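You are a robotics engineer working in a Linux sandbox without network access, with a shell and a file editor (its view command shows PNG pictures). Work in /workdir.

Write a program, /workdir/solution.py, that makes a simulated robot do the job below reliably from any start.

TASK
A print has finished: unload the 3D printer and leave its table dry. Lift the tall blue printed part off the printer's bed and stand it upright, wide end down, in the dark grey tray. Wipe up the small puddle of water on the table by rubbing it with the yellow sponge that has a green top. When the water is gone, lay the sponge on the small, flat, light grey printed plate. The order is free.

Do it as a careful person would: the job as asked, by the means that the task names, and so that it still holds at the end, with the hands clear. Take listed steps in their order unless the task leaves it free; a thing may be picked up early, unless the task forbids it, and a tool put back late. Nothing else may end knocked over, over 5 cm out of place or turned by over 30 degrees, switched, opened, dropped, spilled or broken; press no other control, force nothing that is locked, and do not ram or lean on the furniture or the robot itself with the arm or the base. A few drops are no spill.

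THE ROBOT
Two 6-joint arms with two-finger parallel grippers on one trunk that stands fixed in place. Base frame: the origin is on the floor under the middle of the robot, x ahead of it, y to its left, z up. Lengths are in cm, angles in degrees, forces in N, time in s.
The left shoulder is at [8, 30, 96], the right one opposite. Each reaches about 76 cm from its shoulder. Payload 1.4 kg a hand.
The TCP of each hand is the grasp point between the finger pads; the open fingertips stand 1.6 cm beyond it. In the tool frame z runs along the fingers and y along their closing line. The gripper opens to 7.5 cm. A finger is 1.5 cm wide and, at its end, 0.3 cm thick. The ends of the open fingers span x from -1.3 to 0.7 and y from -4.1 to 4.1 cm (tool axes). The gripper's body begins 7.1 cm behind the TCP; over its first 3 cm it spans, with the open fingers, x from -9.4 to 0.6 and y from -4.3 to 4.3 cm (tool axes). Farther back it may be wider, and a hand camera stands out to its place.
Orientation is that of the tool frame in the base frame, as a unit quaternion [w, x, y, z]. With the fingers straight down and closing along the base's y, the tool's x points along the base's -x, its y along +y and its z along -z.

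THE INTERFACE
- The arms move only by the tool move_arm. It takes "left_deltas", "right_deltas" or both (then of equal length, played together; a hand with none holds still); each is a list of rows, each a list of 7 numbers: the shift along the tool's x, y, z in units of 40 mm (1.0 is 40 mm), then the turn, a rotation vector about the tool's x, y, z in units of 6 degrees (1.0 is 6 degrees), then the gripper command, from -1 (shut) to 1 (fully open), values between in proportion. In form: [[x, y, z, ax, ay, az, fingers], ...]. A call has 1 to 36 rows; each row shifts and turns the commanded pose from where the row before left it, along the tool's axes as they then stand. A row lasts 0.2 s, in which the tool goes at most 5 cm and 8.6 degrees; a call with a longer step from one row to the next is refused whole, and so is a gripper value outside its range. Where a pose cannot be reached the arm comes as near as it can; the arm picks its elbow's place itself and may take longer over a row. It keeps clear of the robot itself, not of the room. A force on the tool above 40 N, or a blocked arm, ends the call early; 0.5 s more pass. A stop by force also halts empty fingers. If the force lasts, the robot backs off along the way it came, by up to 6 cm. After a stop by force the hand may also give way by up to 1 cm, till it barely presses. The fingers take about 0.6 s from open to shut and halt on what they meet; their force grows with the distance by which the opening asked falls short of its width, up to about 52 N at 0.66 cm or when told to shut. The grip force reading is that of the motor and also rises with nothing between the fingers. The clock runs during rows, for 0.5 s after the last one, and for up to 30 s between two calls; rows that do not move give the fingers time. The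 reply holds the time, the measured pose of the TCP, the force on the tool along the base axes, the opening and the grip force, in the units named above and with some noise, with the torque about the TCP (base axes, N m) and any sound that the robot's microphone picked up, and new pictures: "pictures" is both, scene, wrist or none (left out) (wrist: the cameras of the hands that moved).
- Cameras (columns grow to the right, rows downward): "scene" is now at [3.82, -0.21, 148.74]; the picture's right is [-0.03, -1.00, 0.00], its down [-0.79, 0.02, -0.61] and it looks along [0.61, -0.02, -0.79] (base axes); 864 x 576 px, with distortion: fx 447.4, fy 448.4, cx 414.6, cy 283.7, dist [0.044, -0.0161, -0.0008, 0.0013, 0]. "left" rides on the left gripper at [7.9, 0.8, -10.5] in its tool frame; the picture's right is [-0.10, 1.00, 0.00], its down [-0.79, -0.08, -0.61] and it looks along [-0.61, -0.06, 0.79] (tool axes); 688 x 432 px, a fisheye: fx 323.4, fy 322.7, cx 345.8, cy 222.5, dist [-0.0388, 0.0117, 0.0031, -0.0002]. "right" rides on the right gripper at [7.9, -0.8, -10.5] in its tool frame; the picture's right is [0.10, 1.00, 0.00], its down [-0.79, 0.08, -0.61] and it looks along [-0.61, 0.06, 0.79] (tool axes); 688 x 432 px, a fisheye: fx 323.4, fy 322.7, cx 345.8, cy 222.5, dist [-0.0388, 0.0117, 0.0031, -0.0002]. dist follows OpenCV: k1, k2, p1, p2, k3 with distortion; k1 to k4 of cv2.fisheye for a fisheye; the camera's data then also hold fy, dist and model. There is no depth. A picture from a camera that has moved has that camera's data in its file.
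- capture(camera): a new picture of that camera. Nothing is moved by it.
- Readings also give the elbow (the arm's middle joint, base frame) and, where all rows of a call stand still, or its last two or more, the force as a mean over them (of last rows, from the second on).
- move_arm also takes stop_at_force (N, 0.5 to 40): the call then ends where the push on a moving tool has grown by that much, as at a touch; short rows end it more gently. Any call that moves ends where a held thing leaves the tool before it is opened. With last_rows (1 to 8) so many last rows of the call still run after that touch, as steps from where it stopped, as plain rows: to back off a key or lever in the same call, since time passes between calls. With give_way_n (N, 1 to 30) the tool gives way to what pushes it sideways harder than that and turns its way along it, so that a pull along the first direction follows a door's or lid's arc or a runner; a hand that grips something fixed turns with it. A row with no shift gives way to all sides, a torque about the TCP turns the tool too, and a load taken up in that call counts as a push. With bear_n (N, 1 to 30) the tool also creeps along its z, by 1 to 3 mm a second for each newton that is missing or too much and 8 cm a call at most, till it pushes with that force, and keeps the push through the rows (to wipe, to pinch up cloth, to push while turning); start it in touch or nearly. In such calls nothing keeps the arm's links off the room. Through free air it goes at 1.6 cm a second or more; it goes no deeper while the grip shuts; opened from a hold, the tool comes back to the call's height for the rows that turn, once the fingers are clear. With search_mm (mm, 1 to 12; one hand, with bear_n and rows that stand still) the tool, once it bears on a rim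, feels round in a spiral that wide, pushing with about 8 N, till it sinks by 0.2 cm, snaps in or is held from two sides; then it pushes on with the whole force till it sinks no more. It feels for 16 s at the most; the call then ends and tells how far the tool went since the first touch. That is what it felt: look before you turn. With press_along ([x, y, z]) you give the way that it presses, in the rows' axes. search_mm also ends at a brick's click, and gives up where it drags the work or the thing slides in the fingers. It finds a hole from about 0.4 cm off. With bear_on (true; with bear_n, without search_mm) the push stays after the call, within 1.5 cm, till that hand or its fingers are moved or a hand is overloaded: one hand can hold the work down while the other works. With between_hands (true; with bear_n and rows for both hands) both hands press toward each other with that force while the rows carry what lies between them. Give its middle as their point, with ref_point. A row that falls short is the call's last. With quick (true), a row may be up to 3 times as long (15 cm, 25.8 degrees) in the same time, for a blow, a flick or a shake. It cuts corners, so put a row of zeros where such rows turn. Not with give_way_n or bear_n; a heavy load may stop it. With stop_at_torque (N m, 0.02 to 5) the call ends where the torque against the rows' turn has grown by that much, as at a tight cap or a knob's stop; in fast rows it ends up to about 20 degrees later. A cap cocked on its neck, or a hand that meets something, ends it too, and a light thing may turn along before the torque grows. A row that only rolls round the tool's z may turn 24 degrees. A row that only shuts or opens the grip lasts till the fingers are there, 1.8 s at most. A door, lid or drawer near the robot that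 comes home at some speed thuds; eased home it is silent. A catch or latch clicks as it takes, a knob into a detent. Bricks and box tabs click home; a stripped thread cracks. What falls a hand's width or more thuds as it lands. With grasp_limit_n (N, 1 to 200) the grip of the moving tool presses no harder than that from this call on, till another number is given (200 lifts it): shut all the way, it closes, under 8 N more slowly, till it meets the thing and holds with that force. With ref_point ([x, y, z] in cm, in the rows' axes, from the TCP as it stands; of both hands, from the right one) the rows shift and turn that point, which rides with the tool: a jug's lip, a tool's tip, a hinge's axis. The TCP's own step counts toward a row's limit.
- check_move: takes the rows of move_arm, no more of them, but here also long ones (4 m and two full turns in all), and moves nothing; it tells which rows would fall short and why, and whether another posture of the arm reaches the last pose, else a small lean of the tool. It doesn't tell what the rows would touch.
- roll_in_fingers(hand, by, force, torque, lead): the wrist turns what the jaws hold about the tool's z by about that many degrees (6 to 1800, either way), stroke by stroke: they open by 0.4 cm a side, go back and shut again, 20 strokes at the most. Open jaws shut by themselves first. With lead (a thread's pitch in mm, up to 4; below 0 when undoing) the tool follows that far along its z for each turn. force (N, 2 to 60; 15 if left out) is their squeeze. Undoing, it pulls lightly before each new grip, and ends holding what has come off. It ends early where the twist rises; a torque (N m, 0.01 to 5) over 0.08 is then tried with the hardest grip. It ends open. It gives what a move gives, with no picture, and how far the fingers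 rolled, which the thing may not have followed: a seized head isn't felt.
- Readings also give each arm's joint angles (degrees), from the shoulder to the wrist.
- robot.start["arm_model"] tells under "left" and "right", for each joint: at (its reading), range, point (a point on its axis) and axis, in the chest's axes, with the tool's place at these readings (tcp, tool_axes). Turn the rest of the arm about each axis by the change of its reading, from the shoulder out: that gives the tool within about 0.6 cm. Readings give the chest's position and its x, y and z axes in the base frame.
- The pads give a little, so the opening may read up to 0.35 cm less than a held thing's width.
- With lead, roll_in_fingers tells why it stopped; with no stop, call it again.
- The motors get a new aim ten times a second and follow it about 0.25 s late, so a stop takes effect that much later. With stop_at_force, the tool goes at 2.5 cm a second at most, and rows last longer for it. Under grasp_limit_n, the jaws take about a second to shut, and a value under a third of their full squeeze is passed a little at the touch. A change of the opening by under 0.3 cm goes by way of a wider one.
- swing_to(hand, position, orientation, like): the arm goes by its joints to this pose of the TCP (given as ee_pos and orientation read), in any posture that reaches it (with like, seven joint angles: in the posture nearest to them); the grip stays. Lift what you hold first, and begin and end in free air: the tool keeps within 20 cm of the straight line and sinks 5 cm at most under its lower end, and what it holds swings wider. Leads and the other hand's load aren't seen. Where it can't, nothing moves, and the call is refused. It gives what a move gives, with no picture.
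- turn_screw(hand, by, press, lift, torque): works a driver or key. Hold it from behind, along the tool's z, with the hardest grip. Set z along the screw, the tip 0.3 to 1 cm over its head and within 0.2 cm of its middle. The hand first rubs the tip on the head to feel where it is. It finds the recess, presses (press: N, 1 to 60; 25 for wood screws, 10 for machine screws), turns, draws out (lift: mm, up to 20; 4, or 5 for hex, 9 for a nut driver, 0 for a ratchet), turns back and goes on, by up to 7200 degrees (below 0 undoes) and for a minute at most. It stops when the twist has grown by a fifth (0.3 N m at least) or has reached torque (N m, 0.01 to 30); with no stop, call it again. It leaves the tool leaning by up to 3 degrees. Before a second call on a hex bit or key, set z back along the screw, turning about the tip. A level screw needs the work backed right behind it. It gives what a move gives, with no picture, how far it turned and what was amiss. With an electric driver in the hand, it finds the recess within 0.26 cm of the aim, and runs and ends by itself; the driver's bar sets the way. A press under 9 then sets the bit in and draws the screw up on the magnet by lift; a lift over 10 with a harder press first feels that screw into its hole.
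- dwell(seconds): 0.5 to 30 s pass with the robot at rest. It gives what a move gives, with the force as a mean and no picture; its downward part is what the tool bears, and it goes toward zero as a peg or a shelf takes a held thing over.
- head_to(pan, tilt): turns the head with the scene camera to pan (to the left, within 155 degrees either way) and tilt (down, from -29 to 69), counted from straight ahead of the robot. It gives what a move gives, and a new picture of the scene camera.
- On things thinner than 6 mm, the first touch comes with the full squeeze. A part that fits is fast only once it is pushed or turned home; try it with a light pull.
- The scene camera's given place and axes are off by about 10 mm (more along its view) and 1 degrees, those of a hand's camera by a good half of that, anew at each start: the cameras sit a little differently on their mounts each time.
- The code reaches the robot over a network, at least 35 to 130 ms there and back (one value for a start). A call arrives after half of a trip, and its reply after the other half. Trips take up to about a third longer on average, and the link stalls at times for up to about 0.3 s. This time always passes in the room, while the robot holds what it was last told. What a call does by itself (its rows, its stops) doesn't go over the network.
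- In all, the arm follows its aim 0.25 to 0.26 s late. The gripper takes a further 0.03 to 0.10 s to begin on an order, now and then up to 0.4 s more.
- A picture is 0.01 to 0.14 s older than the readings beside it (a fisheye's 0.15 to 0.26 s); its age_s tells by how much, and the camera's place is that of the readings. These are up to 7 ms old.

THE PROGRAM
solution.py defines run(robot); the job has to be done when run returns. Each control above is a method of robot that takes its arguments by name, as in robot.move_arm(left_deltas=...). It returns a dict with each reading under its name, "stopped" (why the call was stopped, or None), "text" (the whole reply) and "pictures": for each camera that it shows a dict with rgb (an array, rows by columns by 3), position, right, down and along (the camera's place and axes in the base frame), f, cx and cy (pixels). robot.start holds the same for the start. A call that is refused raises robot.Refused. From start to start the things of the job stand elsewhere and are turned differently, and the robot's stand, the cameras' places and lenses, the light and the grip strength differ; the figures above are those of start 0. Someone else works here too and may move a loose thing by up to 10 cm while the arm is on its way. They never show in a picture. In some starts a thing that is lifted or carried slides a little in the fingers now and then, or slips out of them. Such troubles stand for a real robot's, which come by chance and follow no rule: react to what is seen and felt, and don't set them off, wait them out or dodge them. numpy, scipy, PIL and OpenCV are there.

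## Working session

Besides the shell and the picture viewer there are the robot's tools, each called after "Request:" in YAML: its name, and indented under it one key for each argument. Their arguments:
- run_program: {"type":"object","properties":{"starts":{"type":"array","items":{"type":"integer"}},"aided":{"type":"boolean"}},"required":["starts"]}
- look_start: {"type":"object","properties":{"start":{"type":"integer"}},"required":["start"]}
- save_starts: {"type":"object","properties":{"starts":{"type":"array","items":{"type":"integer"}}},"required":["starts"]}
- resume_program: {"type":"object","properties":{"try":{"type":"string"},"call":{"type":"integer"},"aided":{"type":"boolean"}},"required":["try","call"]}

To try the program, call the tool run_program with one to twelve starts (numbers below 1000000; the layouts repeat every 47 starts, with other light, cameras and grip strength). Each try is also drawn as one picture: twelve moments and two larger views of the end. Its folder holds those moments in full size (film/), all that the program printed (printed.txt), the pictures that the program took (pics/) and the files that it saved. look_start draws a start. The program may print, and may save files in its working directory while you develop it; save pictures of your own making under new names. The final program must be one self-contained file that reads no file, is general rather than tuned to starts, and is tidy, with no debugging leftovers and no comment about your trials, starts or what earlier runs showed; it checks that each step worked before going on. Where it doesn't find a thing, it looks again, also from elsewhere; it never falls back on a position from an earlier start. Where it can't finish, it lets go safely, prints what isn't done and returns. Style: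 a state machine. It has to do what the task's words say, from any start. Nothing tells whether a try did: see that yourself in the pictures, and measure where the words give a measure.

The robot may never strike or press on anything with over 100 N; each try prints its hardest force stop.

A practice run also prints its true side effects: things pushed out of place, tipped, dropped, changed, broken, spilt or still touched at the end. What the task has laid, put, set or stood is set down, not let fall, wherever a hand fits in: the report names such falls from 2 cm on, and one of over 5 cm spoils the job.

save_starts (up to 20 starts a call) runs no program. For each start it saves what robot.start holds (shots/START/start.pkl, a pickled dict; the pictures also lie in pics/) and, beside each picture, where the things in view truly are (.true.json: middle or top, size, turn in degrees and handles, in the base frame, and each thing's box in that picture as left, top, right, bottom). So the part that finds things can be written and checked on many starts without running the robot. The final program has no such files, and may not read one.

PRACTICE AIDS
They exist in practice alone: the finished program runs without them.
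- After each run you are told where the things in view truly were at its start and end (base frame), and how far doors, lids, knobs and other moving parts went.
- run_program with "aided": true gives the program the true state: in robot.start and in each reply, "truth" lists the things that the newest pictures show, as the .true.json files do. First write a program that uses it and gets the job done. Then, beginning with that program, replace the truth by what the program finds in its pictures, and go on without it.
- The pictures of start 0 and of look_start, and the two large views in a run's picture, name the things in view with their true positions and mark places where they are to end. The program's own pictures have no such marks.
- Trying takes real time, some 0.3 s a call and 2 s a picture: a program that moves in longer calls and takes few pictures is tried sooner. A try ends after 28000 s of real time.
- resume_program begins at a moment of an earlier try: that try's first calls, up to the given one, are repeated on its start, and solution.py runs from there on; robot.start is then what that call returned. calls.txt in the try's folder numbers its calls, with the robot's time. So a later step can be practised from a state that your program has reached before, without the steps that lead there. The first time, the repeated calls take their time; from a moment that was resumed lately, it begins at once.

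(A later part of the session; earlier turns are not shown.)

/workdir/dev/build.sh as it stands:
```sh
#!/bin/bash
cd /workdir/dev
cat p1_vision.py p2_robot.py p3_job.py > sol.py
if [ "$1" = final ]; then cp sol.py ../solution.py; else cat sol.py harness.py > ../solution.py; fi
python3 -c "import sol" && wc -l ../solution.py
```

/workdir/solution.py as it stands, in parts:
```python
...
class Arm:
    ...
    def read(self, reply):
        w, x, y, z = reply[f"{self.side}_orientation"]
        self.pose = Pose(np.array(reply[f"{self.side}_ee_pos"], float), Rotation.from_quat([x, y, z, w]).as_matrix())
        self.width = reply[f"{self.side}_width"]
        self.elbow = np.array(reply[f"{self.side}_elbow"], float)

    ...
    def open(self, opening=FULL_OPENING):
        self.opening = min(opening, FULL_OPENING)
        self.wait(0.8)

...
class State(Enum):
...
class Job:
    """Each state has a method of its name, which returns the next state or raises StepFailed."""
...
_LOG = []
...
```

```bash
cd /workdir; sed -n 330,580p dev/p3_job.py; cat dev/harness.py; cat dev/chk.py
```

```text
            if not seen:
                raise StepFailed("the hand camera does not see the blue part")
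            expected, part = part, levelled(seen, arm.pose)
            if np.linalg.norm(part.at - expected.at) < 0.7 + distances[0] / 4:
                distances.pop(0)
            if not distances:
                self.target = part
                return State.GRASP_PART
        raise StepFailed("the hand did not get in line with the blue part")

    def grasp_part(self):
        """Shuts the fingers once the hand camera shows the stem between them."""
        arm, part = self.left, self.target
        goal = plan_part_grip(arm, part)
        for _ in range(7):
            arm.reach(goal, GENTLE, 0.5)
            seen = measure_part(arm.look(), part)
            if not seen:    # the bed's edge hides the part from a hand that is too low
                goal = arm.raised(part.at[2] + PART_GRIP_HEIGHT + 1.5 - arm.pose.at[2])
                continue
            self.target = part = levelled(seen, arm.pose)
            hand = Pose.upright(arm.pose.at, arm.heading)
            depth, aside, above = hand.local(part.place(PART_GRIP_HEIGHT * UP))
            goal = plan_part_grip(arm, part)
            at_limit = hand.local(goal.at)[0] < 0.25
            if depth < GRIP_DEPTH[0] or (depth > GRIP_DEPTH[1] and not at_limit):
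                continue
            if abs(aside) < 0.6 and abs(above) < 0.8:
                break
            goal = arm.raised(above).shifted(aside * hand.axes[:, 1])
        else:
            raise StepFailed("the hand did not get round the blue part")
        if depth > GRIP_DEPTH[1] and self.visits[State.FETCH_PART] < 2:
            return State.FETCH_PART
        self.held = arm.pose.inverse() @ seen
        arm.height_error = part.at[2] - self.things[PART].at[2]
        arm.lean_error = lean_of(arm.pose.axes[2]) - lean_of(self.held.axes[:, 2])
        arm.shut(PART_GRIP_FORCE)
        if not 2.3 < arm.width < 3.8:
            arm.open()
            raise StepFailed("the fingers did not close on the stem")
        self.origin = arm.pose
        return State.LIFT_PART

    def fetch_part(self):
        """Slides a part at the end of the arm's reach a little nearer; lower down the fingers reach farther."""
        arm = self.left
        back = -towards(arm.heading)
        arm.reach(arm.raised(self.target.at[2] + PART_FETCH_HEIGHT - arm.pose.at[2]), GENTLE, 0.6)
        arm.shut(PINCH_FORCE)
        if arm.holding:
            arm.shift(1.8 * back + 0.3 * UP, speed=GENTLE / 2)
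        arm.let_go()
        arm.shift(1.5 * back + UP, 1.5 * back + 2 * UP, speed=GENTLE)
        return State.GRASP_PART

    def lift_part(self):
        """Lifts the part clear of the bed's clips, and sees that it is, before drawing it out of the printer."""
        arm = self.left
        for height in PART_LIFT + np.array([2.0, 3.5, 5.0]):
            arm.move(arm.raised(self.origin.at[2] + height - arm.pose.at[2]), speed=SLOW)
            _, seen = self.feel_and_see(arm, PART)
            if seen and self.held.inverse().at[2] > PART_LOOSE_HEIGHT and self.visits[State.REGRIP_PART] < 3:
                return State.REGRIP_PART
            if seen and (arm.pose @ self.held).at[2] > self.target.at[2] + PART_LIFT:
                break
        else:
            print("The blue part was not seen to come up.")
            return State.PUT_DOWN
        if on_bed(self.things[PART]):
            back = -towards(arm.heading)
            arm.shift(1.5 * back + UP, speed=1.0 if arm.spare_reach(arm.pose) < NEARLY_STRAIGHT else SLOW)
            way = back * (DRAW_OUT - flat_distance(arm.pose.at, self.origin.at))
            arm.shift(0.3 * way + UP, 0.7 * way, speed=SLOW)
        self.origin = None
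        return State.SET_PART

    def regrip_part(self):
        """Stands a part that has slid down in the fingers back where it was, to grip it anew."""
        arm = self.left
        arm.reach(arm.raised(self.target.at[2] - (arm.pose @ self.held).at[2]), GENTLE, 0.5)
        arm.let_go()
        return State.GRASP_PART

    def set_part(self):
        """Carries the part low till it hangs over the tray as that lies now, and lowers it till it stands."""
        arm = self.left
        for _ in range(5):
            self.feel_and_see(arm, PART)
            self.see_tray()
            goal = plan_set_down(arm, self.held, self.things)
            above = goal.shifted(HOVER * UP)
            if np.linalg.norm(above.at - arm.pose.at) < 3.5:
                break
            if arm.pose.at[2] > above.at[2] + 3:
                arm.shift(UP * (above.at[2] + 1 - arm.pose.at[2]))
            arm.reach(above, tolerance=1.0)
        else:
            raise StepFailed("the part did not get over the tray")
        if arm.touch_down(goal) > 1.6:
            arm.shift(HOVER * UP)
            raise StepFailed("the part came to rest above the tray's floor")
        self.obstacle = Pose.upright(at_height((arm.pose @ self.held).at, TABLE_Z + TRAY_FLOOR))
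        arm.let_go()
        arm.withdraw()
        return State.SURVEY

    def see_tray(self):
        """Finds the tray relative to the foot of the part in the hand."""
        for angles in HEAD_ANGLES:
            view = self.head.look(angles)
            part = (self.left.pose @ self.held).shifted(-self.left.height_error * UP)
            foot = find_foot(view, part)
            if foot:
                self.head.learn(FOOT, view, foot, part)
            self.head.hide_arms(view)
            view.hide(view.silhouette(PART.pieces, part), 3)
            tray = find_flat(view, TRAY, self.things[TRAY])
            if tray:
                self.things[TRAY] = tray
                return
            self.left.shift(8 * towards(self.left.heading + 135))
        raise StepFailed("the tray is not in sight")

    def tip_sponge(self):
        """Pushes a sponge that stands on its edge over, so that it lies with the green side up."""
        arm = self.right
        start, push = plan_tip(arm, self.things[SPONGE])
        arm.move(arm.stand_off(start, 7 * UP))
        arm.open(0.5)
        arm.reach(start, SLOW, 0.6)
        arm.shift(push, speed=SLOW)
        arm.shift(6 * UP)
        arm.open()
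        return State.SURVEY

    def grasp_sponge(self):
        """Lines the fingers up over the sponge before they sink: one that brushes it would tip it up."""
        arm, sponge = self.right, self.things[SPONGE]
        goals = [self.things[PLATE].at] if PLATE in self.things else []
        if self.water is not None:
            goals.append(self.puddle + 2 * towards(arm.heading_to(self.puddle)))
        grip, distance = plan_sponge_grip(arm, sponge, goals), 12.0
        for _ in range(9):
            arm.reach(arm.stand_off(grip, -distance * grip.axes[:, 2]),
                      *((FAST, 1.5) if distance > 10 else (SLOW, 0.3)))
            sponge = measure_flat(arm.look(), SPONGE, sponge, arm.pose)
            if not sponge:
                raise StepFailed("the hand camera does not see the sponge")
            grip = plan_sponge_grip(arm, sponge, goals)
            miss = np.abs(grip.local(arm.pose.at)[:2])
            if distance < 10 and miss[0] < 1.2 and miss[1] < 0.25 and arm.error(Pose(arm.pose.at, grip.axes)) < 1:
                break
            distance = 5.0 if miss.max() < 4 else 12.0
        else:
            raise StepFailed("the hand did not get over the sponge")
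        first_seen = self.things[SPONGE]
        if flat_distance(sponge.at, first_seen.at) < 3.5:
            self.head.learn(SPONGE, self.view, first_seen, Pose(at_height(sponge.at, first_seen.at[2]), sponge.axes))
        for distance in (4.2, 3.4, 2.4, 0.0):
            arm.reach(grip.shifted(-distance * grip.axes[:, 2]), SLOW, 0.35)
        held = arm.pose.inverse() @ sponge
        self.held = Pose(held.at * [1, 0, 1], tool_axes(0, lean_of(held.axes[:, 2])).T)
        arm.height_error = sponge.at[2] - first_seen.at[2]
        arm.shut(SPONGE_GRIP_FORCE)
        if arm.width < SPONGE_HOLD_WIDTH and self.may_try(State.GRASP_SPONGE):
            arm.open()
            raise StepFailed("the fingers have no good hold of the sponge")
        arm.shift(-6 * arm.pose.axes[:, 2])
        self.feel_and_see(arm, SPONGE)
        return State.CHECK_WATER

    def check_water(self):
        arm = self.right
        arm.go_aside(43, 42, 15, lean_of(self.held.axes[:, 2]))
        self.feel_and_see(arm, SPONGE)
        self.look_round((PLATE,))
        if arm.width < SPONGE_HOLD_WIDTH and self.may_try(State.PUT_DOWN):
            return State.PUT_DOWN
        if self.water is not None and self.may_try(State.WIPE):
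            return State.WIPE
        return State.LAY_SPONGE

    def wipe(self):
        arm = self.right
        path = plan_wipe(arm, self.held, self.table, self.water, self.obstacle)
        arm.move(arm.stand_off(path[0].shifted(HOVER * UP), 3 * UP))
        arm.touch_down(path[0])
        arm.shift(*np.diff([pose.at for pose in path], axis=0), speed=6.0)
        arm.shift(HOVER * UP)
        return State.CHECK_WATER

    def lay_sponge(self):
        """Measures the plate with the hand camera, past the sponge, and lowers the sponge on to it."""
        arm, plate, part = self.right, self.things.get(PLATE), self.obstacle
        if not plate:
            raise StepFailed("the plate is not in sight")
        seen = None
        for lookout in plan_lookouts(arm, plan_lay(arm, self.held, plate, part), part):
            arm.reach(lookout, FAST, 1.5)
            view, _ = self.feel_and_see(arm, SPONGE)
            view.hide(view.silhouette(SPONGE.pieces, arm.pose @ self.held), 12)
            view.balance(plate.at)
            seen = measure_flat(view, PLATE, plate.shifted(arm.height_error * UP), arm.pose)
            if seen:
                break
        if not (seen and flat_distance(seen.at, plate.at) < 3.2) and self.visits[State.LAY_SPONGE] < 3:
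            raise StepFailed("the hand camera does not show the plate where the head has seen it")
        goal = plan_lay(arm, self.held, seen or plate.shifted(arm.height_error * UP), part)
        arm.move(goal.shifted(HOVER * UP), speed=STEADY)
        arm.touch_down(goal)
        arm.shift(SINK_STEP * UP, speed=SLOW)
        arm.let_go()
        arm.withdraw()
        return State.SURVEY

    def recover(self):
        """Takes up the work again with what is still in a hand; clears an empty hand away."""
        for arm in self.arms:
            arm.wait(1.2)   # fingers that have lost their load take this long to shut
        carrying = State.LIFT_PART if self.origin else State.SET_PART
        for arm, last_step, first_step in ((self.left, carrying, carrying),
                                           (self.right, State.LAY_SPONGE, State.CHECK_WATER)):
            if arm.holding and self.may_try(last_step):
                return first_step
            if arm.holding and self.visits[State.PUT_DOWN] < ATTEMPTS:
                return State.PUT_DOWN
        for arm in self.arms:
            if arm.pose.at[0] > 26:
                arm.open()
                arm.withdraw()
        return State.SURVEY

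    def put_down(self):
        """Sets the thing in the hand back, or on a free spot of the table, to grip it anew or to give up on it."""
        if self.left.holding:
            arm, goal = self.left, self.origin or plan_put_down(self.left, self.held, self.table, None)
        else:
            arm, goal = self.right, plan_put_down(self.right, self.held, self.table, self.obstacle)
        arm.rise_to(goal.at[2] + HOVER)
        arm.move(goal.shifted(HOVER * UP), speed=STEADY)
        arm.touch_down(goal)
        arm.let_go()
        arm.withdraw()
        return State.SURVEY


def run(robot):
    Job(robot).run()


# ======== development harness (not part of the final program)
import pickle as _pickle, time as _time, traceback as _tb, contextlib as _cl
np.set_printoptions(precision=2, suppress=True, linewidth=200)
_LOG = []
_STATE = ['']
_TRUTH = {}
_NAMES = {"blue part": 'blue printed part', "foot of the blue part": 'blue printed part', "tray": 'finished parts tray', "sponge": 'sponge', "plate": 'grey printed plate'}


class _Proxy:
    def __init__(s, robot):
        s._r = robot; s.start = robot.start; s.Refused = robot.Refused; s.n = 0
        _LOG.append(('start', robot.start))

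    def __getattr__(s, name):
        f = getattr(s._r, name)

        def call(**kw):
            r = f(**kw); s.n += 1
            for t in r.get('truth') or []:
                o = _TRUTH.get(t['name'])
                mine = {'blue printed part': ('FETCH_PART', 'LIFT_PART', 'SET_PART', 'PUT_DOWN'), 'sponge': ('GRASP_SPONGE', 'CHECK_WATER', 'WIPE', 'LAY_SPONGE')}.get(t['name'], ())
                if o and t['name'] in _NAMES.values() and 'centre' in t and np.linalg.norm(np.subtract(t['centre'], o['centre'])) > 1.5 and not (o['st'] in mine and (t['name'] != 'sponge' or o['st'] != 'GRASP_SPONGE' or o['centre'][2] > 94 or t['centre'][2] > 94)) and not (_STATE[0] in mine and t['centre'][2] > 94):
                    print(f"MOVED {t['name']} {o['centre']} -> {t['centre']} yaw {o.get('yaw')} -> {t.get('yaw')} at #{s.n}")
                _TRUTH[t['name']] = {**t, 'st': _STATE[0]}
            q = dict(r); q['pictures'] = {c: {**p, 'rgb': cv2.imencode('.png', np.ascontiguousarray(p['rgb']))[1]} for c, p in (r.get('pictures') or {}).items()}
            q['kw'] = kw; q['call'] = name
            _LOG.append((_STATE[0], q))
            side = 'left' if 'left_deltas' in kw else 'right' if 'right_deltas' in kw else None
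            if side:
                w, x, y, z = r[side + '_orientation']; R = Rotation.from_quat([x, y, z, w]).as_matrix()
                d = np.array(kw[side + '_deltas'])
                print(f"  #{s.n} t={r['time']} {side[0]} n={len(d)} d={np.linalg.norm(d[:, :3].sum(0)) * 4:.1f} at={np.array(r[side + '_ee_pos'])} hd={bearing(R[:, 1]) - 90:.0f} lean={lean_of(R[2]):.1f} w={r[side + '_width']} F={r[side + '_wrist_force']} {'PIC' if q['pictures'] else ''} {r['stopped'] or ''}" + (' | ' + ' '.join(l for l in r['text'].split('\n') if 'sound' in l.lower() or 'heard' in l.lower()) if 'sound' in r['text'].lower() or 'heard' in r['text'].lower() else ''))
            else:
                print(f"  #{s.n} t={r.get('time')} {name} {kw}")
            return r
        return call


def _wrap():
    g = globals()
    bf = g['best_fit']

    def best_fit_logged(view, shape, colour, guesses, *a, **k):
        p = bf(view, shape, colour, guesses, *a, **k)
        t = _TRUTH.get(_NAMES[shape.name])
        tt = f" truth {t['centre']} {t.get('yaw', '')} {t.get('tilt', '')}" if t else ''
        if p is None: print(f"    fit {shape.name} {'hand' if view.fisheye else 'head'}: NONE of {len(guesses)}{tt}")
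        else:
            sc = agreement(view, shape, colour, p)
            print(f"    fit {shape.name} {'hand' if view.fisheye else 'head'}: mid {p.place([0, 0, shape.size[2] / 2])} yaw {p.yaw:.0f} tilt {rotvec(swing(UP, p.axes[:, 2]))[:2].round(1)} agr {sc[0]:.2f}/{sc[1]:.2f}{tt}")
        _LOG[-1][1].setdefault('fits', []).append((shape.name, view.fisheye, None if p is None else (p.at, p.axes), (view.pose.at, view.pose.axes), np.packbits(view.clear), [(q.at, q.axes) for q in guesses]))
        return p
    g['best_fit'] = best_fit_logged
    td = Arm.touch_down

    def td_logged(self, z):
        print('    touch_down to', z.at)
        d = td(self, z); print(f'    touch {d:.2f} above expected, height_error {self.height_error:.2f}'); return d
    Arm.touch_down = td_logged
    lg = Arm.let_go

    def lg_logged(self):
        if _TRUTH and self.side == 'left':
            self.wait(0.2, pictures='wrist'); t = _TRUTH['blue printed part']
            print('    release', t['centre'], t.get('tilt'), 'hand', self.pose.at, 'hd', round(self.heading))
        lg(self)
    Arm.let_go = lg_logged
    for st in State:
        if hasattr(Job, st.name.lower()):
            def mk(f, n):
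                def h(self):
                    _STATE[0] = n; print('==', n)
                    out = f(self)
                    if n == 'PREPARE': print('    corr', [a.pose.axes.T @ a.look().given.axes @ a.camera_correction.at for a in self.arms] if 0 else [a.camera_correction.at for a in self.arms])
                    if n in ('SURVEY', 'CHECK_WATER'): print('    water', None if self.water is None else (self.water.mean(0), len(self.water) * CELL ** 2), self.undone if n == 'SURVEY' else '', 'headcorr', self.head.correction.at, rotvec(self.head.correction.axes))
                    if self.held is not None and n not in ('SURVEY', 'RECOVER'): print(f'    held at {self.held.at} lean {lean_of(self.held.axes[:, 2]):.1f}')
                    return out
                return h
            setattr(Job, st.name.lower(), mk(getattr(Job, st.name.lower()), st.name))


_wrap()
_run = run


def run(robot):
    try:
        with open('trace.txt', 'w') as f, _cl.redirect_stdout(f):
            _run(_Proxy(robot))
    except Exception:
        _tb.print_exc(); print(_tb.format_exc())
    finally:
        _pickle.dump(_LOG, open('log.pkl', 'wb'))
        if _TRUTH:
            for a, b in (('blue printed part', 'finished parts tray'), ('sponge', 'grey printed plate')):
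                if a in _TRUTH and b in _TRUTH:
                    print(a[:6], Pose.upright(_TRUTH[b]['centre'], _TRUTH[b]['yaw']).local(_TRUTH[a]['centre']).round(1), _TRUTH[a].get('tilt', ''), end='; ')
        lines = open('trace.txt').read().split('\n')
        print(' '.join(l[3:] if l.startswith('==') else '\n' + l + '\n' for l in lines if l and not l.startswith(' ')).replace('PREPARE SURVEY APPROACH_PART GRASP_PART LIFT_PART SET_PART SURVEY', 'part-ok').replace('GRASP_SPONGE CHECK_WATER WIPE CHECK_WATER LAY_SPONGE SURVEY', 'sponge-ok'))
"""first and last head pictures of runs, from above, round the work area"""
import sys,glob,json,os,cv2,numpy as np
from sol import *
from PIL import Image
def view(f):
    j=json.load(open(f[:-4]+'.json'));j['rgb']=np.array(Image.open(f).convert('RGB'));return View(j)
rows=[]
for d in sum((sorted(glob.glob(f'/workdir/runs/{a}*')) for a in sys.argv[1:]),[]):
    fs=sorted(glob.glob(d+'/pics/*scene.png'));ims=[]
    fs=[f for f in fs if not os.path.basename(f).startswith('000')]
    for f,(x0,y0,x1,y1) in ((fs[0],(400,190,600,350)),(fs[-1],(400,190,600,350)),(fs[-1],(240,170,540,410))):
        a=np.array(Image.open(f).convert('RGB'))[y0:y1,x0:x1].astype(float)
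        if x0==400:
            m=np.median(a.reshape(-1,3),0);a=np.clip((a/m-1)*420+150,0,255)
        ims.append(cv2.resize(a.astype('uint8'),(275,220),interpolation=cv2.INTER_CUBIC))
    r=np.hstack(ims).copy();cv2.putText(r,os.path.basename(d),(4,16),0,.55,(255,0,0),2);rows.append(r)
if len(rows)%2: rows.append(rows[0]*0)
Image.fromarray(np.vstack([np.hstack(rows[i:i+2]) for i in range(0,len(rows),2)])).save('z.jpg',quality=90)
```

```bash
cd /workdir/dev && ./build.sh && cat inject1.py && echo ---- && cat inject2.py && echo ---- && cat inject3.py
```

```text
1555 ../solution.py


# ======== fault injection (development only): beliefs are displaced as if things had been moved
_done = set()
_rng = None
def _displace(job, shape, dist, spin, way=None):
    global _rng
    if _rng is None: _rng = np.random.default_rng(int(abs(_TRUTH['sponge']['centre'][0] * 1000 + _TRUTH['sponge']['centre'][1] * 10)))
    p = job.things[shape]
    for _ in range(200):
        d = towards(_rng.uniform(0, 360) if way is None else way * _rng.choice([-1, 1])) * dist
        q = p.at + d
        if shape is PART or (33 < q[0] < 62 and -42 < q[1] < 26 and job.table.at(job.table.room, [q])[0] > 3): break
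    job.things[shape] = Pose.upright(q, p.yaw + _rng.uniform(-spin, spin))
    print(f'INJECT {shape.name} by {d}')
def _before(name, f):
    g = getattr(Job, name)
    def h(self):
        if name not in _done:
            _done.add(name); f(self)
        return g(self)
    setattr(Job, name, h)
_before('approach_part', lambda j: (_displace(j, PART, 5, 0, 90), _displace(j, TRAY, 10, 25)))
_before('grasp_sponge', lambda j: _displace(j, SPONGE, 10, 30))
_before('lay_sponge', lambda j: _displace(j, PLATE, 10, 30))
----


# ======== fault injection (development only): the part is put down on the table; the plate belief is displaced
_done = set()
_sp = Job.set_part
def _set_part(self):
    if 'put' not in _done:
        _done.add('put'); print('INJECT put down'); return State.PUT_DOWN
    return _sp(self)
Job.set_part = _set_part
----


# ======== fault injection (development only): the sponge leaves the fingers once
_done = set()
_play = Arm.play
def _play_drop(self, steps, **options):
    steps = np.asarray(steps, float)
    if self.side == 'right' and self.holding and 'drop' not in _done and len(steps) >= 5 and np.abs(steps).max() > 0:
        mode = ('CHECK_WATER', 'WIPE', 'LAY_SPONGE')[int(round(abs(_LOG[0][1]['left_ee_pos'][0]) * 100)) % 3]
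        if _STATE[0] == mode and (mode != 'WIPE' or len(steps) > 20):
            _done.add('drop'); print('INJECT drop in', mode)
            k = 4 if mode == 'WIPE' else len(steps) // 2
            _play(self, steps[:k])
            self.opening = FULL_OPENING; _play(self, steps[k:k + 3])
            if mode == 'WIPE':
                _play(self, [np.r_[-2 * self.pose.axes[2], 0, 0, 0]] * 2)
            self.opening = 0
            return _play(self, np.vstack([steps[k + 3:], np.zeros((3, 6))]))
    return _play(self, steps, **options)
Arm.play = _play_drop
```

Request:
run_program:
  starts: [132381,406060,774174,3065,3072,489463]
  aided: true

```text
start 132381: the program ran to its end; ended at 173 s after 102 calls; force stops 0; side effects: none; picture: runs/032_start132381/film.png
truly, at the start (base frame, cm): blue printed part middle [76.0, 28.9, 105.8], turned -90.0 degrees; finished parts tray middle [56.3, 1.5, 91.4], turned -87.0 degrees; sponge middle [35.4, -23.1, 91.6]; grey printed plate middle [37.2, 9.6, 90.7], turned 71.0 degrees; hex key middle [60.0, 39.0, 90.2], turned -78.0 degrees; pliers middle [42.2, 64.9, 90.8], turned -90.0 degrees; bed cleaner spray trigger middle [60.5, -61.7, 108.0], turned to -0.0 degrees (shut 0.0, open 20.0); bed cleaner spray middle [62.0, -59.0, 101.2], turned 60.0 degrees; scrap tub middle [63.0, -32.0, 93.5], turned -90.0 degrees; printed test cube middle [63.5, 56.0, 91.0], turned 21.0 degrees
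truly, at the end (base frame, cm): blue printed part middle [57.1, 1.8, 97.3], turned -120.0 degrees; finished parts tray middle [56.3, 1.5, 91.4], turned -87.0 degrees; sponge middle [37.2, 9.4, 93.0]; grey printed plate middle [37.3, 9.8, 90.7], turned 71.0 degrees; pliers middle [42.2, 64.9, 90.8], turned -90.0 degrees; bed cleaner spray trigger middle [60.5, -61.7, 108.0], turned to -0.0 degrees (shut 0.0, open 20.0); bed cleaner spray middle [62.0, -59.0, 101.2], turned 60.0 degrees; printed gear middle [60.0, 65.0, 90.8], turned -90.0 degrees
truly, parts that move: bed cleaner spray trigger turns from 0 (shut) to 20 (open) degrees: -0 at the start, -0 to -0 on the way, -0 at the end; print bed slides from 0 (shut) to 170 (open) mm: 170 at the start, 170 to 170 on the way, 170 at the end; head cable chain slides from 0 (shut) to 55 (open) mm: 0 at the start, 0 to 0 on the way, 0 at the end; print key slides from 0 (shut) to 3 (open) mm: -0 at the start, -0 to -0 on the way, -0 at the end; heat key slides from 0 (shut) to 3 (open) mm: -0 at the start, -0 to -0 on the way, -0 at the end; bed key slides from 0 (shut) to 3 (open) mm: -0 at the start, -0 to -0 on the way, -0 at the end; printer gantry slides from 0 (shut) to 168 (open) mm: 0 at the start, 0 to 0.1 on the way, 0.1 at the end; printer power switch turns from -14 (shut) to 14 (open) degrees: 14 at the start, 14 to 14 on the way, 14 at the end
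blue p [-0.3  0.8  5.9] 0; sponge [-0.4 -0.   2.3] ; part-ok sponge-ok 
The job is done.

start 406060: the program ran to its end; ended at 178 s after 111 calls; force stops 0; side effects: none; picture: runs/032_start406060/film.png
truly, at the start (base frame, cm): blue printed part middle [76.0, 33.9, 105.8], turned -90.0 degrees; finished parts tray middle [56.6, 12.7, 91.4], turned 132.0 degrees; sponge middle [49.7, -31.1, 91.6]; grey printed plate middle [41.6, -7.9, 90.7], turned 85.0 degrees; hex key middle [60.0, 44.0, 90.2], turned -78.0 degrees; bed cleaner spray trigger middle [60.5, -56.7, 108.0], turned to -0.0 degrees (shut 0.0, open 20.0); bed cleaner spray middle [62.0, -54.0, 101.2], turned 60.0 degrees; pliers middle [42.2, 69.9, 90.8], turned -90.0 degrees; scrap tub middle [63.0, -27.0, 93.5], turned -90.0 degrees; heat key middle [70.4, 9.3, 103.0], slid to -0.0 (shut 0.0, open 0.3); print key middle [70.4, 9.3, 106.1], slid to -0.0 (shut 0.0, open 0.3); bed key middle [70.4, 9.3, 99.9], slid to -0.0 (shut 0.0, open 0.3)
truly, at the end (base frame, cm): blue printed part middle [56.3, 14.0, 97.3], turned -141.0 degrees; finished parts tray middle [56.6, 12.7, 91.4], turned 132.0 degrees; sponge middle [42.0, -8.2, 93.0]; grey printed plate middle [41.6, -7.9, 90.7], turned 85.0 degrees; pliers middle [42.2, 69.9, 90.8], turned -90.0 degrees; bed cleaner spray trigger middle [60.5, -56.7, 108.0], turned to -0.0 degrees (shut 0.0, open 20.0); bed cleaner spray middle [62.0, -54.0, 101.2], turned 60.0 degrees; hex key middle [60.0, 44.0, 90.2], turned -78.0 degrees; printed gear middle [60.0, 70.0, 90.8], turned -90.0 degrees; printed test cube middle [63.5, 61.0, 91.0], turned 21.0 degrees
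truly, parts that move: bed cleaner spray trigger turns from 0 (shut) to 20 (open) degrees: -0 at the start, -0 to -0 on the way, -0 at the end; heat key slides from 0 (shut) to 3 (open) mm: -0 at the start, -0 to -0 on the way, -0 at the end; print key slides from 0 (shut) to 3 (open) mm: -0 at the start, -0 to -0 on the way, -0 at the end; bed key slides from 0 (shut) to 3 (open) mm: -0 at the start, -0 to -0 on the way, -0 at the end; printer power switch turns from -14 (shut) to 14 (open) degrees: 14 at the start, 14 to 14 on the way, 14 at the end; print bed slides from 0 (shut) to 170 (open) mm: 170 at the start, 170 to 170 on the way, 170 at the end; head cable chain slides from 0 (shut) to 55 (open) mm: 0 at the start, 0 to 0 on the way, 0 at the end; printer gantry slides from 0 (shut) to 168 (open) mm: 0 at the start, 0 to 0.1 on the way, 0.1 at the end
blue p [ 1.2 -0.6  5.9] 0; sponge [-0.3 -0.4  2.3] ; part-ok sponge-ok 
The job is done.

start 774174: the program ran to its end; ended at 178 s after 112 calls; force stops 0; side effects: none; picture: runs/032_start774174/film.png
truly, at the start (base frame, cm): blue printed part middle [81.0, 28.9, 105.8], turned -90.0 degrees; finished parts tray middle [64.4, 3.6, 91.4], turned -77.0 degrees; sponge middle [45.2, -20.7, 91.6]; grey printed plate middle [42.3, -0.6, 90.7], turned 140.0 degrees; hex key middle [65.0, 39.0, 90.2], turned -78.0 degrees; scrap tub middle [68.0, -32.0, 93.5], turned -90.0 degrees; pliers middle [47.2, 64.9, 90.8], turned -90.0 degrees
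truly, at the end (base frame, cm): blue printed part middle [64.4, 3.6, 97.3], turned -101.0 degrees; finished parts tray middle [64.4, 3.6, 91.4], turned -77.0 degrees; sponge middle [42.5, -0.4, 93.0]; grey printed plate middle [42.3, -0.6, 90.7], turned 140.0 degrees; pliers middle [47.2, 64.9, 90.8], turned -90.0 degrees
truly, parts that move: bed cleaner spray trigger turns from 0 (shut) to 20 (open) degrees: -0 at the start, -0 to -0 on the way, -0 at the end; print bed slides from 0 (shut) to 170 (open) mm: 170 at the start, 170 to 170 on the way, 170 at the end; head cable chain slides from 0 (shut) to 55 (open) mm: 0 at the start, 0 to 0 on the way, 0 at the end; print key slides from 0 (shut) to 3 (open) mm: -0 at the start, -0 to -0 on the way, -0 at the end; heat key slides from 0 (shut) to 3 (open) mm: -0 at the start, -0 to -0 on the way, -0 at the end; bed key slides from 0 (shut) to 3 (open) mm: -0 at the start, -0 to -0 on the way, -0 at the end; printer gantry slides from 0 (shut) to 168 (open) mm: 0 at the start, 0 to 0.1 on the way, 0.1 at the end; printer power switch turns from -14 (shut) to 14 (open) degrees: 14 at the start, 14 to 14 on the way, 14 at the end
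blue p [0.  0.  5.9] 0; sponge [-0.  -0.3  2.3] ; part-ok sponge-ok 
The job is done.

start 3065: the program ran to its end; ended at 185 s after 115 calls; force stops 0; side effects: none; picture: runs/032_start3065/film.png
truly, at the start (base frame, cm): blue printed part middle [81.0, 28.9, 105.8], turned -90.0 degrees; finished parts tray middle [63.1, 10.0, 91.4], turned 171.0 degrees; sponge middle [45.0, -38.7, 91.6]; grey printed plate middle [43.6, 3.4, 90.7], turned -100.0 degrees; hex key middle [65.0, 39.0, 90.2], turned -78.0 degrees; scrap tub middle [68.0, -32.0, 93.5], turned -90.0 degrees; pliers middle [47.2, 64.9, 90.8], turned -90.0 degrees
truly, at the end (base frame, cm): blue printed part middle [60.5, 10.3, 97.3], turned -109.0 degrees; finished parts tray middle [63.1, 10.0, 91.4], turned 171.0 degrees; sponge middle [43.3, 3.6, 93.0]; grey printed plate middle [43.6, 3.4, 90.7], turned -100.0 degrees; pliers middle [47.2, 64.9, 90.8], turned -90.0 degrees; bed cleaner spray trigger middle [65.5, -61.7, 108.0], turned to -0.0 degrees (shut 0.0, open 20.0)
truly, parts that move: bed cleaner spray trigger turns from 0 (shut) to 20 (open) degrees: -0 at the start, -0 to -0 on the way, -0 at the end; print bed slides from 0 (shut) to 170 (open) mm: 170 at the start, 170 to 170 on the way, 170 at the end; head cable chain slides from 0 (shut) to 55 (open) mm: 0 at the start, 0 to 0 on the way, 0 at the end; print key slides from 0 (shut) to 3 (open) mm: -0 at the start, -0 to -0 on the way, -0 at the end; heat key slides from 0 (shut) to 3 (open) mm: -0 at the start, -0 to -0 on the way, -0 at the end; bed key slides from 0 (shut) to 3 (open) mm: -0 at the start, -0 to -0 on the way, -0 at the end; printer gantry slides from 0 (shut) to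 168 (open) mm: 0 at the start, 0 to 0.1 on the way, 0.1 at the end; printer power switch turns from -14 (shut) to 14 (open) degrees: 14 at the start, 14 to 14 on the way, 14 at the end
blue p [2.6 0.1 5.9] 0; sponge [-0.1 -0.3  2.3] ; part-ok sponge-ok 
The job is done.

start 3072: the program ran to its end; ended at 182 s after 112 calls; force stops 0; side effects: none; picture: runs/032_start3072/film.png
truly, at the start (base frame, cm): blue printed part middle [81.0, 28.9, 105.8], turned -90.0 degrees; finished parts tray middle [64.4, 4.8, 91.4], turned 99.0 degrees; sponge middle [46.2, -35.6, 91.6]; grey printed plate middle [39.2, 5.0, 90.7], turned 8.0 degrees; hex key middle [65.0, 39.0, 90.2], turned -78.0 degrees; scrap tub middle [68.0, -32.0, 93.5], turned -90.0 degrees; pliers middle [47.2, 64.9, 90.8], turned -90.0 degrees
truly, at the end (base frame, cm): blue printed part middle [64.6, 4.4, 97.3], turned -98.0 degrees; finished parts tray middle [64.4, 4.8, 91.4], turned 99.0 degrees; sponge middle [39.3, 6.1, 93.0]; grey printed plate middle [39.5, 5.2, 90.7], turned 8.0 degrees; pliers middle [47.2, 64.9, 90.8], turned -90.0 degrees
truly, parts that move: bed cleaner spray trigger turns from 0 (shut) to 20 (open) degrees: -0 at the start, -0 to -0 on the way, -0 at the end; print bed slides from 0 (shut) to 170 (open) mm: 170 at the start, 170 to 170 on the way, 170 at the end; head cable chain slides from 0 (shut) to 55 (open) mm: 0 at the start, 0 to 0 on the way, 0 at the end; print key slides from 0 (shut) to 3 (open) mm: -0 at the start, -0 to -0 on the way, -0 at the end; heat key slides from 0 (shut) to 3 (open) mm: -0 at the start, -0 to -0 on the way, -0 at the end; printer gantry slides from 0 (shut) to 168 (open) mm: 0 at the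 start, 0 to 0.1 on the way, 0.1 at the end; bed key slides from 0 (shut) to 3 (open) mm: -0 at the start, -0 to -0 on the way, -0 at the end; printer power switch turns from -14 (shut) to 14 (open) degrees: 14 at the start, 14 to 14 on the way, 14 at the end
blue p [-0.4 -0.1  5.9] 0; sponge [-0.1  0.9  2.3] ; part-ok sponge-ok 
The job is done.

start 489463: the program ran to its end; ended at 162 s after 102 calls; force stops 0; side effects: none; picture: runs/032_start489463/film.png
truly, at the start (base frame, cm): blue printed part middle [76.0, 33.9, 105.8], turned -90.0 degrees; finished parts tray middle [58.6, 26.1, 91.4], turned -108.0 degrees; sponge middle [48.4, -37.6, 91.6]; grey printed plate middle [40.4, 3.0, 90.7], turned -174.0 degrees; hex key middle [60.0, 44.0, 90.2], turned -78.0 degrees; bed cleaner spray trigger middle [60.5, -56.7, 108.0], turned to -0.0 degrees (shut 0.0, open 20.0); bed cleaner spray middle [62.0, -54.0, 101.2], turned 60.0 degrees; pliers middle [42.2, 69.9, 90.8], turned -90.0 degrees; heat key middle [70.4, 9.3, 103.0], slid to -0.0 (shut 0.0, open 0.3)
truly, at the end (base frame, cm): blue printed part middle [59.5, 26.6, 97.3], turned -111.0 degrees; finished parts tray middle [58.6, 26.1, 91.4], turned -108.0 degrees; sponge middle [40.7, 3.5, 93.0]; grey printed plate middle [40.4, 3.0, 90.7], turned -174.0 degrees; pliers middle [42.2, 69.9, 90.8], turned -90.0 degrees; bed cleaner spray trigger middle [60.5, -56.7, 108.0], turned to -0.0 degrees (shut 0.0, open 20.0); bed cleaner spray middle [62.0, -54.0, 101.2], turned 60.0 degrees; hex key middle [60.0, 44.0, 90.2], turned -78.0 degrees; printed gear middle [60.0, 70.0, 90.8], turned -90.0 degrees
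truly, parts that move: bed cleaner spray trigger turns from 0 (shut) to 20 (open) degrees: -0 at the start, -0 to -0 on the way, -0 at the end; heat key slides from 0 (shut) to 3 (open) mm: -0 at the start, -0 to -0 on the way, -0 at the end; print key slides from 0 (shut) to 3 (open) mm: -0 at the start, -0 to -0 on the way, -0 at the end; bed key slides from 0 (shut) to 3 (open) mm: -0 at the start, -0 to -0 on the way, -0 at the end; printer power switch turns from -14 (shut) to 14 (open) degrees: 14 at the start, 14 to 14 on the way, 14 at the end; print bed slides from 0 (shut) to 170 (open) mm: 170 at the start, 170 to 170 on the way, 170 at the end; head cable chain slides from 0 (shut) to 55 (open) mm: 0 at the start, 0 to 0 on the way, 0 at the end; stop key slides from 0 (shut) to 3 (open) mm: -0 at the start, -0 to -0 on the way, -0 at the end
blue p [-0.8  0.7  5.9] 0; sponge [-0.4 -0.5  2.3] ; part-ok sponge-ok 
The job is done.
```

```bash
cd /workdir/dev && python3 chk.py 032_
```

```text
(no output)
```

View /workdir/dev/z.jpg

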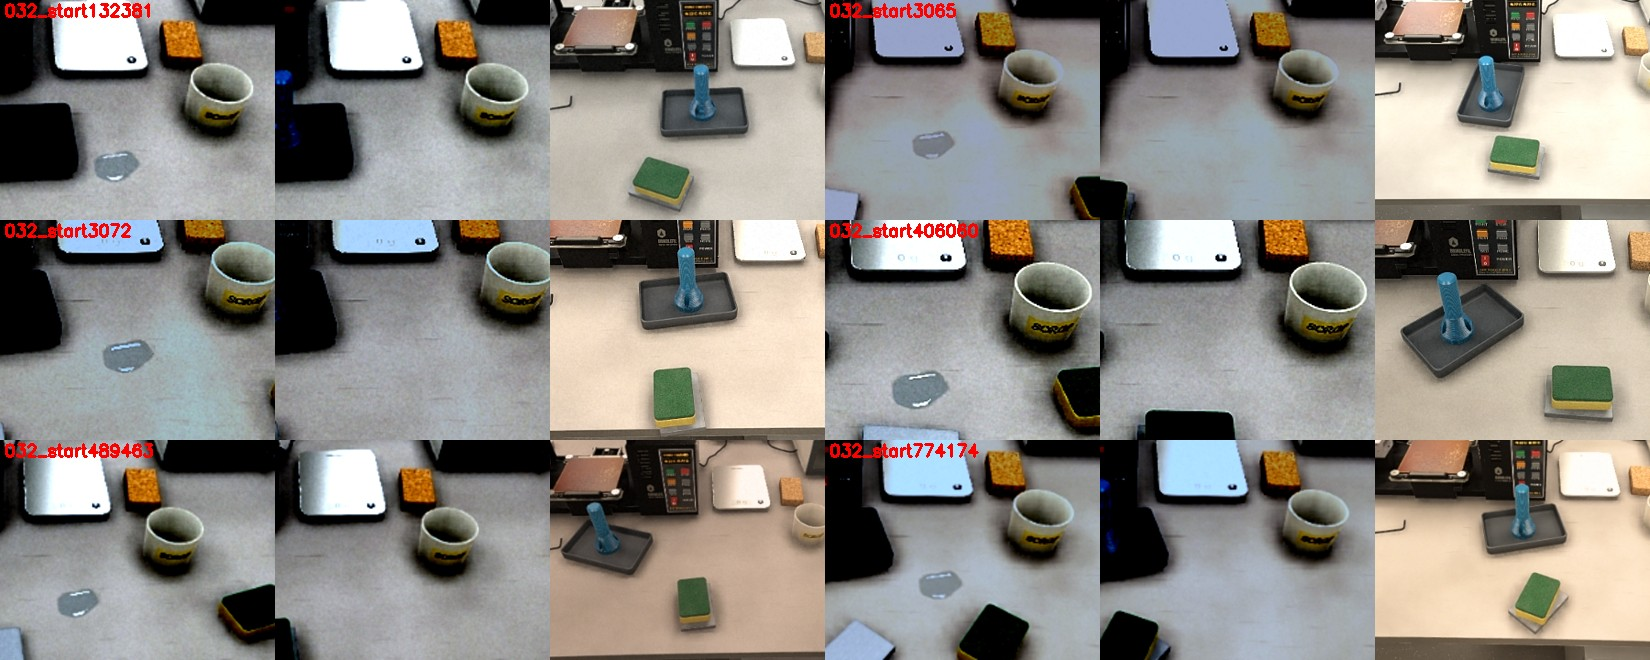

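```bash
cd /workdir/dev && cat > inject4.py <<'EOF'


# ======== fault injection (development only): first grip at the very top; first wipe cut short
_gp = Job.grasp_part
def _grasp_high(self):
    global PART_GRIP_HEIGHT
    PART_GRIP_HEIGHT = 13.1 if self.visits[State.GRASP_PART] == 1 else 11.2
    try:
        return _gp(self)
    finally:
        PART_GRIP_HEIGHT = 11.2
Job.grasp_part = _grasp_high
_pw = plan_wipe
_n = [0]
def plan_wipe(*a):
    _n[0] += 1
    p = _pw(*a)
    return p[:2 + int(abs(_LOG[0][1]['left_ee_pos'][0]) * 100) % 3] if _n[0] == 1 else p
EOF
./build.sh && cat inject4.py >> ../solution.py && python3 -c "import ast;ast.parse(open('/workdir/solution.py').read())"
```

```text
1555 ../solution.py
```

Request:
run_program:
  starts: [3,8,21,40]
  aided: true

```text
start 3: the program ran to its end; ended at 213 s after 130 calls; force stops 0; side effects: none; picture: runs/033_start3/film.png
truly, at the start (base frame, cm): blue printed part middle [81.0, 23.9, 105.8], turned -90.0 degrees; finished parts tray middle [65.2, 1.6, 91.4], turned 103.0 degrees; sponge middle [56.8, -45.2, 91.6]; grey printed plate middle [51.0, -5.2, 90.7], turned -86.0 degrees; hex key middle [65.0, 34.0, 90.2], turned -78.0 degrees; pliers middle [47.2, 59.9, 90.8], turned -90.0 degrees; scrap tub middle [68.0, -37.0, 93.5], turned -90.0 degrees; printed test cube middle [68.5, 51.0, 91.0], turned 21.0 degrees
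truly, at the end (base frame, cm): blue printed part middle [66.0, 0.0, 97.3], turned -141.0 degrees; finished parts tray middle [64.9, 2.1, 91.4], turned 104.0 degrees; sponge middle [51.3, -5.0, 93.0]; grey printed plate middle [51.0, -5.2, 90.7], turned -86.0 degrees; pliers middle [47.2, 59.9, 90.8], turned -90.0 degrees
truly, parts that move: print bed slides from 0 (shut) to 170 (open) mm: 170 at the start, 170 to 170 on the way, 170 at the end; head cable chain slides from 0 (shut) to 55 (open) mm: 0 at the start, 0 to 0 on the way, 0 at the end; print key slides from 0 (shut) to 3 (open) mm: -0 at the start, -0 to -0 on the way, -0 at the end; heat key slides from 0 (shut) to 3 (open) mm: -0 at the start, -0 to -0 on the way, -0 at the end; printer gantry slides from 0 (shut) to 168 (open) mm: 0 at the start, 0 to 0.2 on the way, 0.2 at the end; bed key slides from 0 (shut) to 3 (open) mm: -0 at the start, -0 to -0 on the way, -0 at the end; printer power switch turns from -14 (shut) to 14 (open) degrees: 14 at the start, 14 to 14 on the way, 14 at the end; bed cable chain slides from 0 (shut) to 85 (open) mm: 85 at the start, 85 to 85 on the way, 85 at the end
blue p [-2.3 -0.6  5.9] 0; sponge [-0.2  0.3  2.3] ; PREPARE SURVEY APPROACH_PART GRASP_PART LIFT_PART REGRIP_PART 
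MOVED blue printed part [80.5, 23.8, 108.3] -> [80.9, 23.7, 105.8] yaw -90.0 -> -90.0 at #30
 GRASP_PART LIFT_PART SET_PART SURVEY sponge-ok 
The job is done.

start 8: the program ran to its end; ended at 218 s after 134 calls; force stops 0; side effects: none; picture: runs/033_start8/film.png
truly, at the start (base frame, cm): blue printed part middle [76.0, 23.9, 105.8], turned -90.0 degrees; finished parts tray middle [56.2, 7.5, 91.4], turned 97.0 degrees; sponge middle [51.8, -35.9, 91.6]; grey printed plate middle [33.8, -9.1, 90.7], turned 93.0 degrees; hex key middle [60.0, 34.0, 90.2], turned -78.0 degrees; pliers middle [42.2, 59.9, 90.8], turned -90.0 degrees; printed test cube middle [63.5, 51.0, 91.0], turned 21.0 degrees; scrap tub middle [63.0, -37.0, 93.5], turned -90.0 degrees; bed cleaner spray trigger middle [60.5, -66.7, 108.0], turned to -0.0 degrees (shut 0.0, open 20.0); bed cleaner spray middle [62.0, -64.0, 101.2], turned 60.0 degrees; printed gear middle [60.0, 60.0, 90.8], turned -90.0 degrees
truly, at the end (base frame, cm): blue printed part middle [56.5, 7.8, 97.3], turned -108.0 degrees; finished parts tray middle [56.2, 7.5, 91.4], turned 97.0 degrees; sponge middle [34.1, -9.2, 93.0]; grey printed plate middle [33.8, -9.1, 90.7], turned 93.0 degrees; pliers middle [42.2, 59.9, 90.8], turned -90.0 degrees; printed gear middle [60.0, 60.0, 90.8], turned -90.0 degrees; bed cleaner spray trigger middle [60.5, -66.7, 108.0], turned to -0.0 degrees (shut 0.0, open 20.0); bed cleaner spray middle [62.0, -64.0, 101.2], turned 60.0 degrees; printed test cube middle [63.5, 51.0, 91.0], turned 21.0 degrees; failed print middle [59.1, 77.2, 91.3], turned -16.0 degrees
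truly, parts that move: bed cleaner spray trigger turns from 0 (shut) to 20 (open) degrees: -0 at the start, -0 to -0 on the way, -0 at the end; print bed slides from 0 (shut) to 170 (open) mm: 170 at the start, 170 to 170 on the way, 170 at the end; head cable chain slides from 0 (shut) to 55 (open) mm: 0 at the start, 0 to 0 on the way, 0 at the end; printer gantry slides from 0 (shut) to 168 (open) mm: 0 at the start, 0 to 0.2 on the way, 0.2 at the end; print key slides from 0 (shut) to 3 (open) mm: -0 at the start, -0 to -0 on the way, -0 at the end; bed cable chain slides from 0 (shut) to 85 (open) mm: 85 at the start, 85 to 85 on the way, 85 at the end; heat key slides from 0 (shut) to 3 (open) mm: -0 at the start, -0 to -0 on the way, -0 at the end; bed key slides from 0 (shut) to 3 (open) mm: -0 at the start, -0 to -0 on the way, -0 at the end
blue p [ 0.3 -0.3  5.9] 0; sponge [-0.1 -0.3  2.3] ; PREPARE SURVEY APPROACH_PART GRASP_PART LIFT_PART REGRIP_PART 
MOVED blue printed part [75.3, 23.7, 108.2] -> [75.7, 23.7, 105.8] yaw -90.0 -> -90.0 at #26
 GRASP_PART LIFT_PART SET_PART SURVEY GRASP_SPONGE CHECK_WATER WIPE CHECK_WATER WIPE CHECK_WATER LAY_SPONGE SURVEY 
The job is done.

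start 21: the program ran to its end; ended at 185 s after 120 calls; force stops 0; side effects: none; picture: runs/033_start21/film.png
truly, at the start (base frame, cm): blue printed part middle [76.0, 33.9, 105.8], turned -90.0 degrees; finished parts tray middle [58.3, 18.0, 91.4], turned -117.0 degrees; sponge middle [40.2, -20.3, 91.6]; grey printed plate middle [35.2, 14.3, 90.7], turned -44.0 degrees; hex key middle [60.0, 44.0, 90.2], turned -78.0 degrees; bed cleaner spray trigger middle [60.5, -56.7, 108.0], turned to -0.0 degrees (shut 0.0, open 20.0); bed cleaner spray middle [62.0, -54.0, 101.2], turned 60.0 degrees; pliers middle [42.2, 69.9, 90.8], turned -90.0 degrees; heat key middle [70.4, 9.3, 103.0], slid to -0.0 (shut 0.0, open 0.3); scrap tub middle [63.0, -27.0, 93.5], turned -90.0 degrees; print key middle [70.4, 9.3, 106.1], slid to -0.0 (shut 0.0, open 0.3)
truly, at the end (base frame, cm): blue printed part middle [59.9, 17.9, 97.3], turned -119.0 degrees; finished parts tray middle [58.3, 18.0, 91.4], turned -117.0 degrees; sponge middle [34.9, 14.5, 93.0]; grey printed plate middle [35.2, 14.3, 90.7], turned -44.0 degrees; pliers middle [42.2, 69.9, 90.8], turned -90.0 degrees; bed cleaner spray trigger middle [60.5, -56.7, 108.0], turned to -0.0 degrees (shut 0.0, open 20.0); bed cleaner spray middle [62.0, -54.0, 101.2], turned 60.0 degrees; hex key middle [60.0, 44.0, 90.2], turned -78.0 degrees; printed gear middle [60.0, 70.0, 90.8], turned -90.0 degrees; printed test cube middle [63.5, 61.0, 91.0], turned 21.0 degrees
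truly, parts that move: bed cleaner spray trigger turns from 0 (shut) to 20 (open) degrees: -0 at the start, -0 to -0 on the way, -0 at the end; heat key slides from 0 (shut) to 3 (open) mm: -0 at the start, -0 to -0 on the way, -0 at the end; print key slides from 0 (shut) to 3 (open) mm: -0 at the start, -0 to -0 on the way, -0 at the end; bed key slides from 0 (shut) to 3 (open) mm: -0 at the start, -0 to -0 on the way, -0 at the end; printer power switch turns from -14 (shut) to 14 (open) degrees: 14 at the start, 14 to 14 on the way, 14 at the end; print bed slides from 0 (shut) to 170 (open) mm: 170 at the start, 170 to 170 on the way, 170 at the end; head cable chain slides from 0 (shut) to 55 (open) mm: 0 at the start, 0 to 0 on the way, 0 at the end; stop key slides from 0 (shut) to 3 (open) mm: -0 at the start, -0 to -0 on the way, -0 at the end
blue p [-0.6  1.5  5.9] 0; sponge [-0.4 -0.1  2.3] ; PREPARE SURVEY APPROACH_PART GRASP_PART LIFT_PART REGRIP_PART 
MOVED blue printed part [75.3, 33.9, 107.7] -> [75.7, 34.0, 105.8] yaw -90.0 -> -90.0 at #25
 GRASP_PART LIFT_PART SET_PART SURVEY sponge-ok 
The job is done.

start 40: the program ran to its end; ended at 221 s after 132 calls; force stops 0; side effects: none; picture: runs/033_start40/film.png
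truly, at the start (base frame, cm): blue printed part middle [76.0, 28.9, 105.8], turned -90.0 degrees; finished parts tray middle [60.1, 3.1, 91.4], turned 87.0 degrees; sponge middle [46.7, -32.5, 91.6]; grey printed plate middle [44.4, 0.0, 90.7], turned -37.0 degrees; hex key middle [60.0, 39.0, 90.2], turned -78.0 degrees; pliers middle [42.2, 64.9, 90.8], turned -90.0 degrees; bed cleaner spray trigger middle [60.5, -61.7, 108.0], turned to -0.0 degrees (shut 0.0, open 20.0); bed cleaner spray middle [62.0, -59.0, 101.2], turned 60.0 degrees; scrap tub middle [63.0, -32.0, 93.5], turned -90.0 degrees; printed test cube middle [63.5, 56.0, 91.0], turned 21.0 degrees
truly, at the end (base frame, cm): blue printed part middle [60.4, 3.9, 97.3], turned -126.0 degrees; finished parts tray middle [60.1, 3.1, 91.4], turned 87.0 degrees; sponge middle [44.1, 0.2, 93.0]; grey printed plate middle [44.4, 0.0, 90.7], turned -38.0 degrees; pliers middle [42.2, 64.9, 90.8], turned -90.0 degrees; bed cleaner spray trigger middle [60.5, -61.7, 108.0], turned to -0.0 degrees (shut 0.0, open 20.0); printed gear middle [60.0, 65.0, 90.8], turned -90.0 degrees; bed cleaner spray middle [62.0, -59.0, 101.2], turned 60.0 degrees; hex key middle [60.0, 39.0, 90.2], turned -78.0 degrees; printed test cube middle [63.5, 56.0, 91.0], turned 21.0 degrees
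truly, parts that move: bed cleaner spray trigger turns from 0 (shut) to 20 (open) degrees: -0 at the start, -0 to -0 on the way, -0 at the end; print bed slides from 0 (shut) to 170 (open) mm: 170 at the start, 170 to 170 on the way, 170 at the end; print key slides from 0 (shut) to 3 (open) mm: -0 at the start, -0 to -0 on the way, -0 at the end; heat key slides from 0 (shut) to 3 (open) mm: -0 at the start, -0 to -0 on the way, -0 at the end; bed key slides from 0 (shut) to 3 (open) mm: -0 at the start, -0 to -0 on the way, -0 at the end; printer power switch turns from -14 (shut) to 14 (open) degrees: 14 at the start, 14 to 14 on the way, 14 at the end; stop key slides from 0 (shut) to 3 (open) mm: -0 at the start, -0 to -0 on the way, -0 at the end; head cable chain slides from 0 (shut) to 55 (open) mm: 0 at the start, 0 to 0 on the way, 0 at the end
blue p [ 0.8 -0.3  5.9] 0; sponge [-0.4 -0.   2.3] ; PREPARE SURVEY APPROACH_PART GRASP_PART LIFT_PART REGRIP_PART 
MOVED blue printed part [75.2, 28.6, 107.9] -> [75.5, 28.6, 106.0] yaw -90.0 -> -90.0 at #29
 GRASP_PART LIFT_PART SET_PART SURVEY GRASP_SPONGE CHECK_WATER WIPE CHECK_WATER WIPE CHECK_WATER LAY_SPONGE SURVEY 
The job is done.
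```

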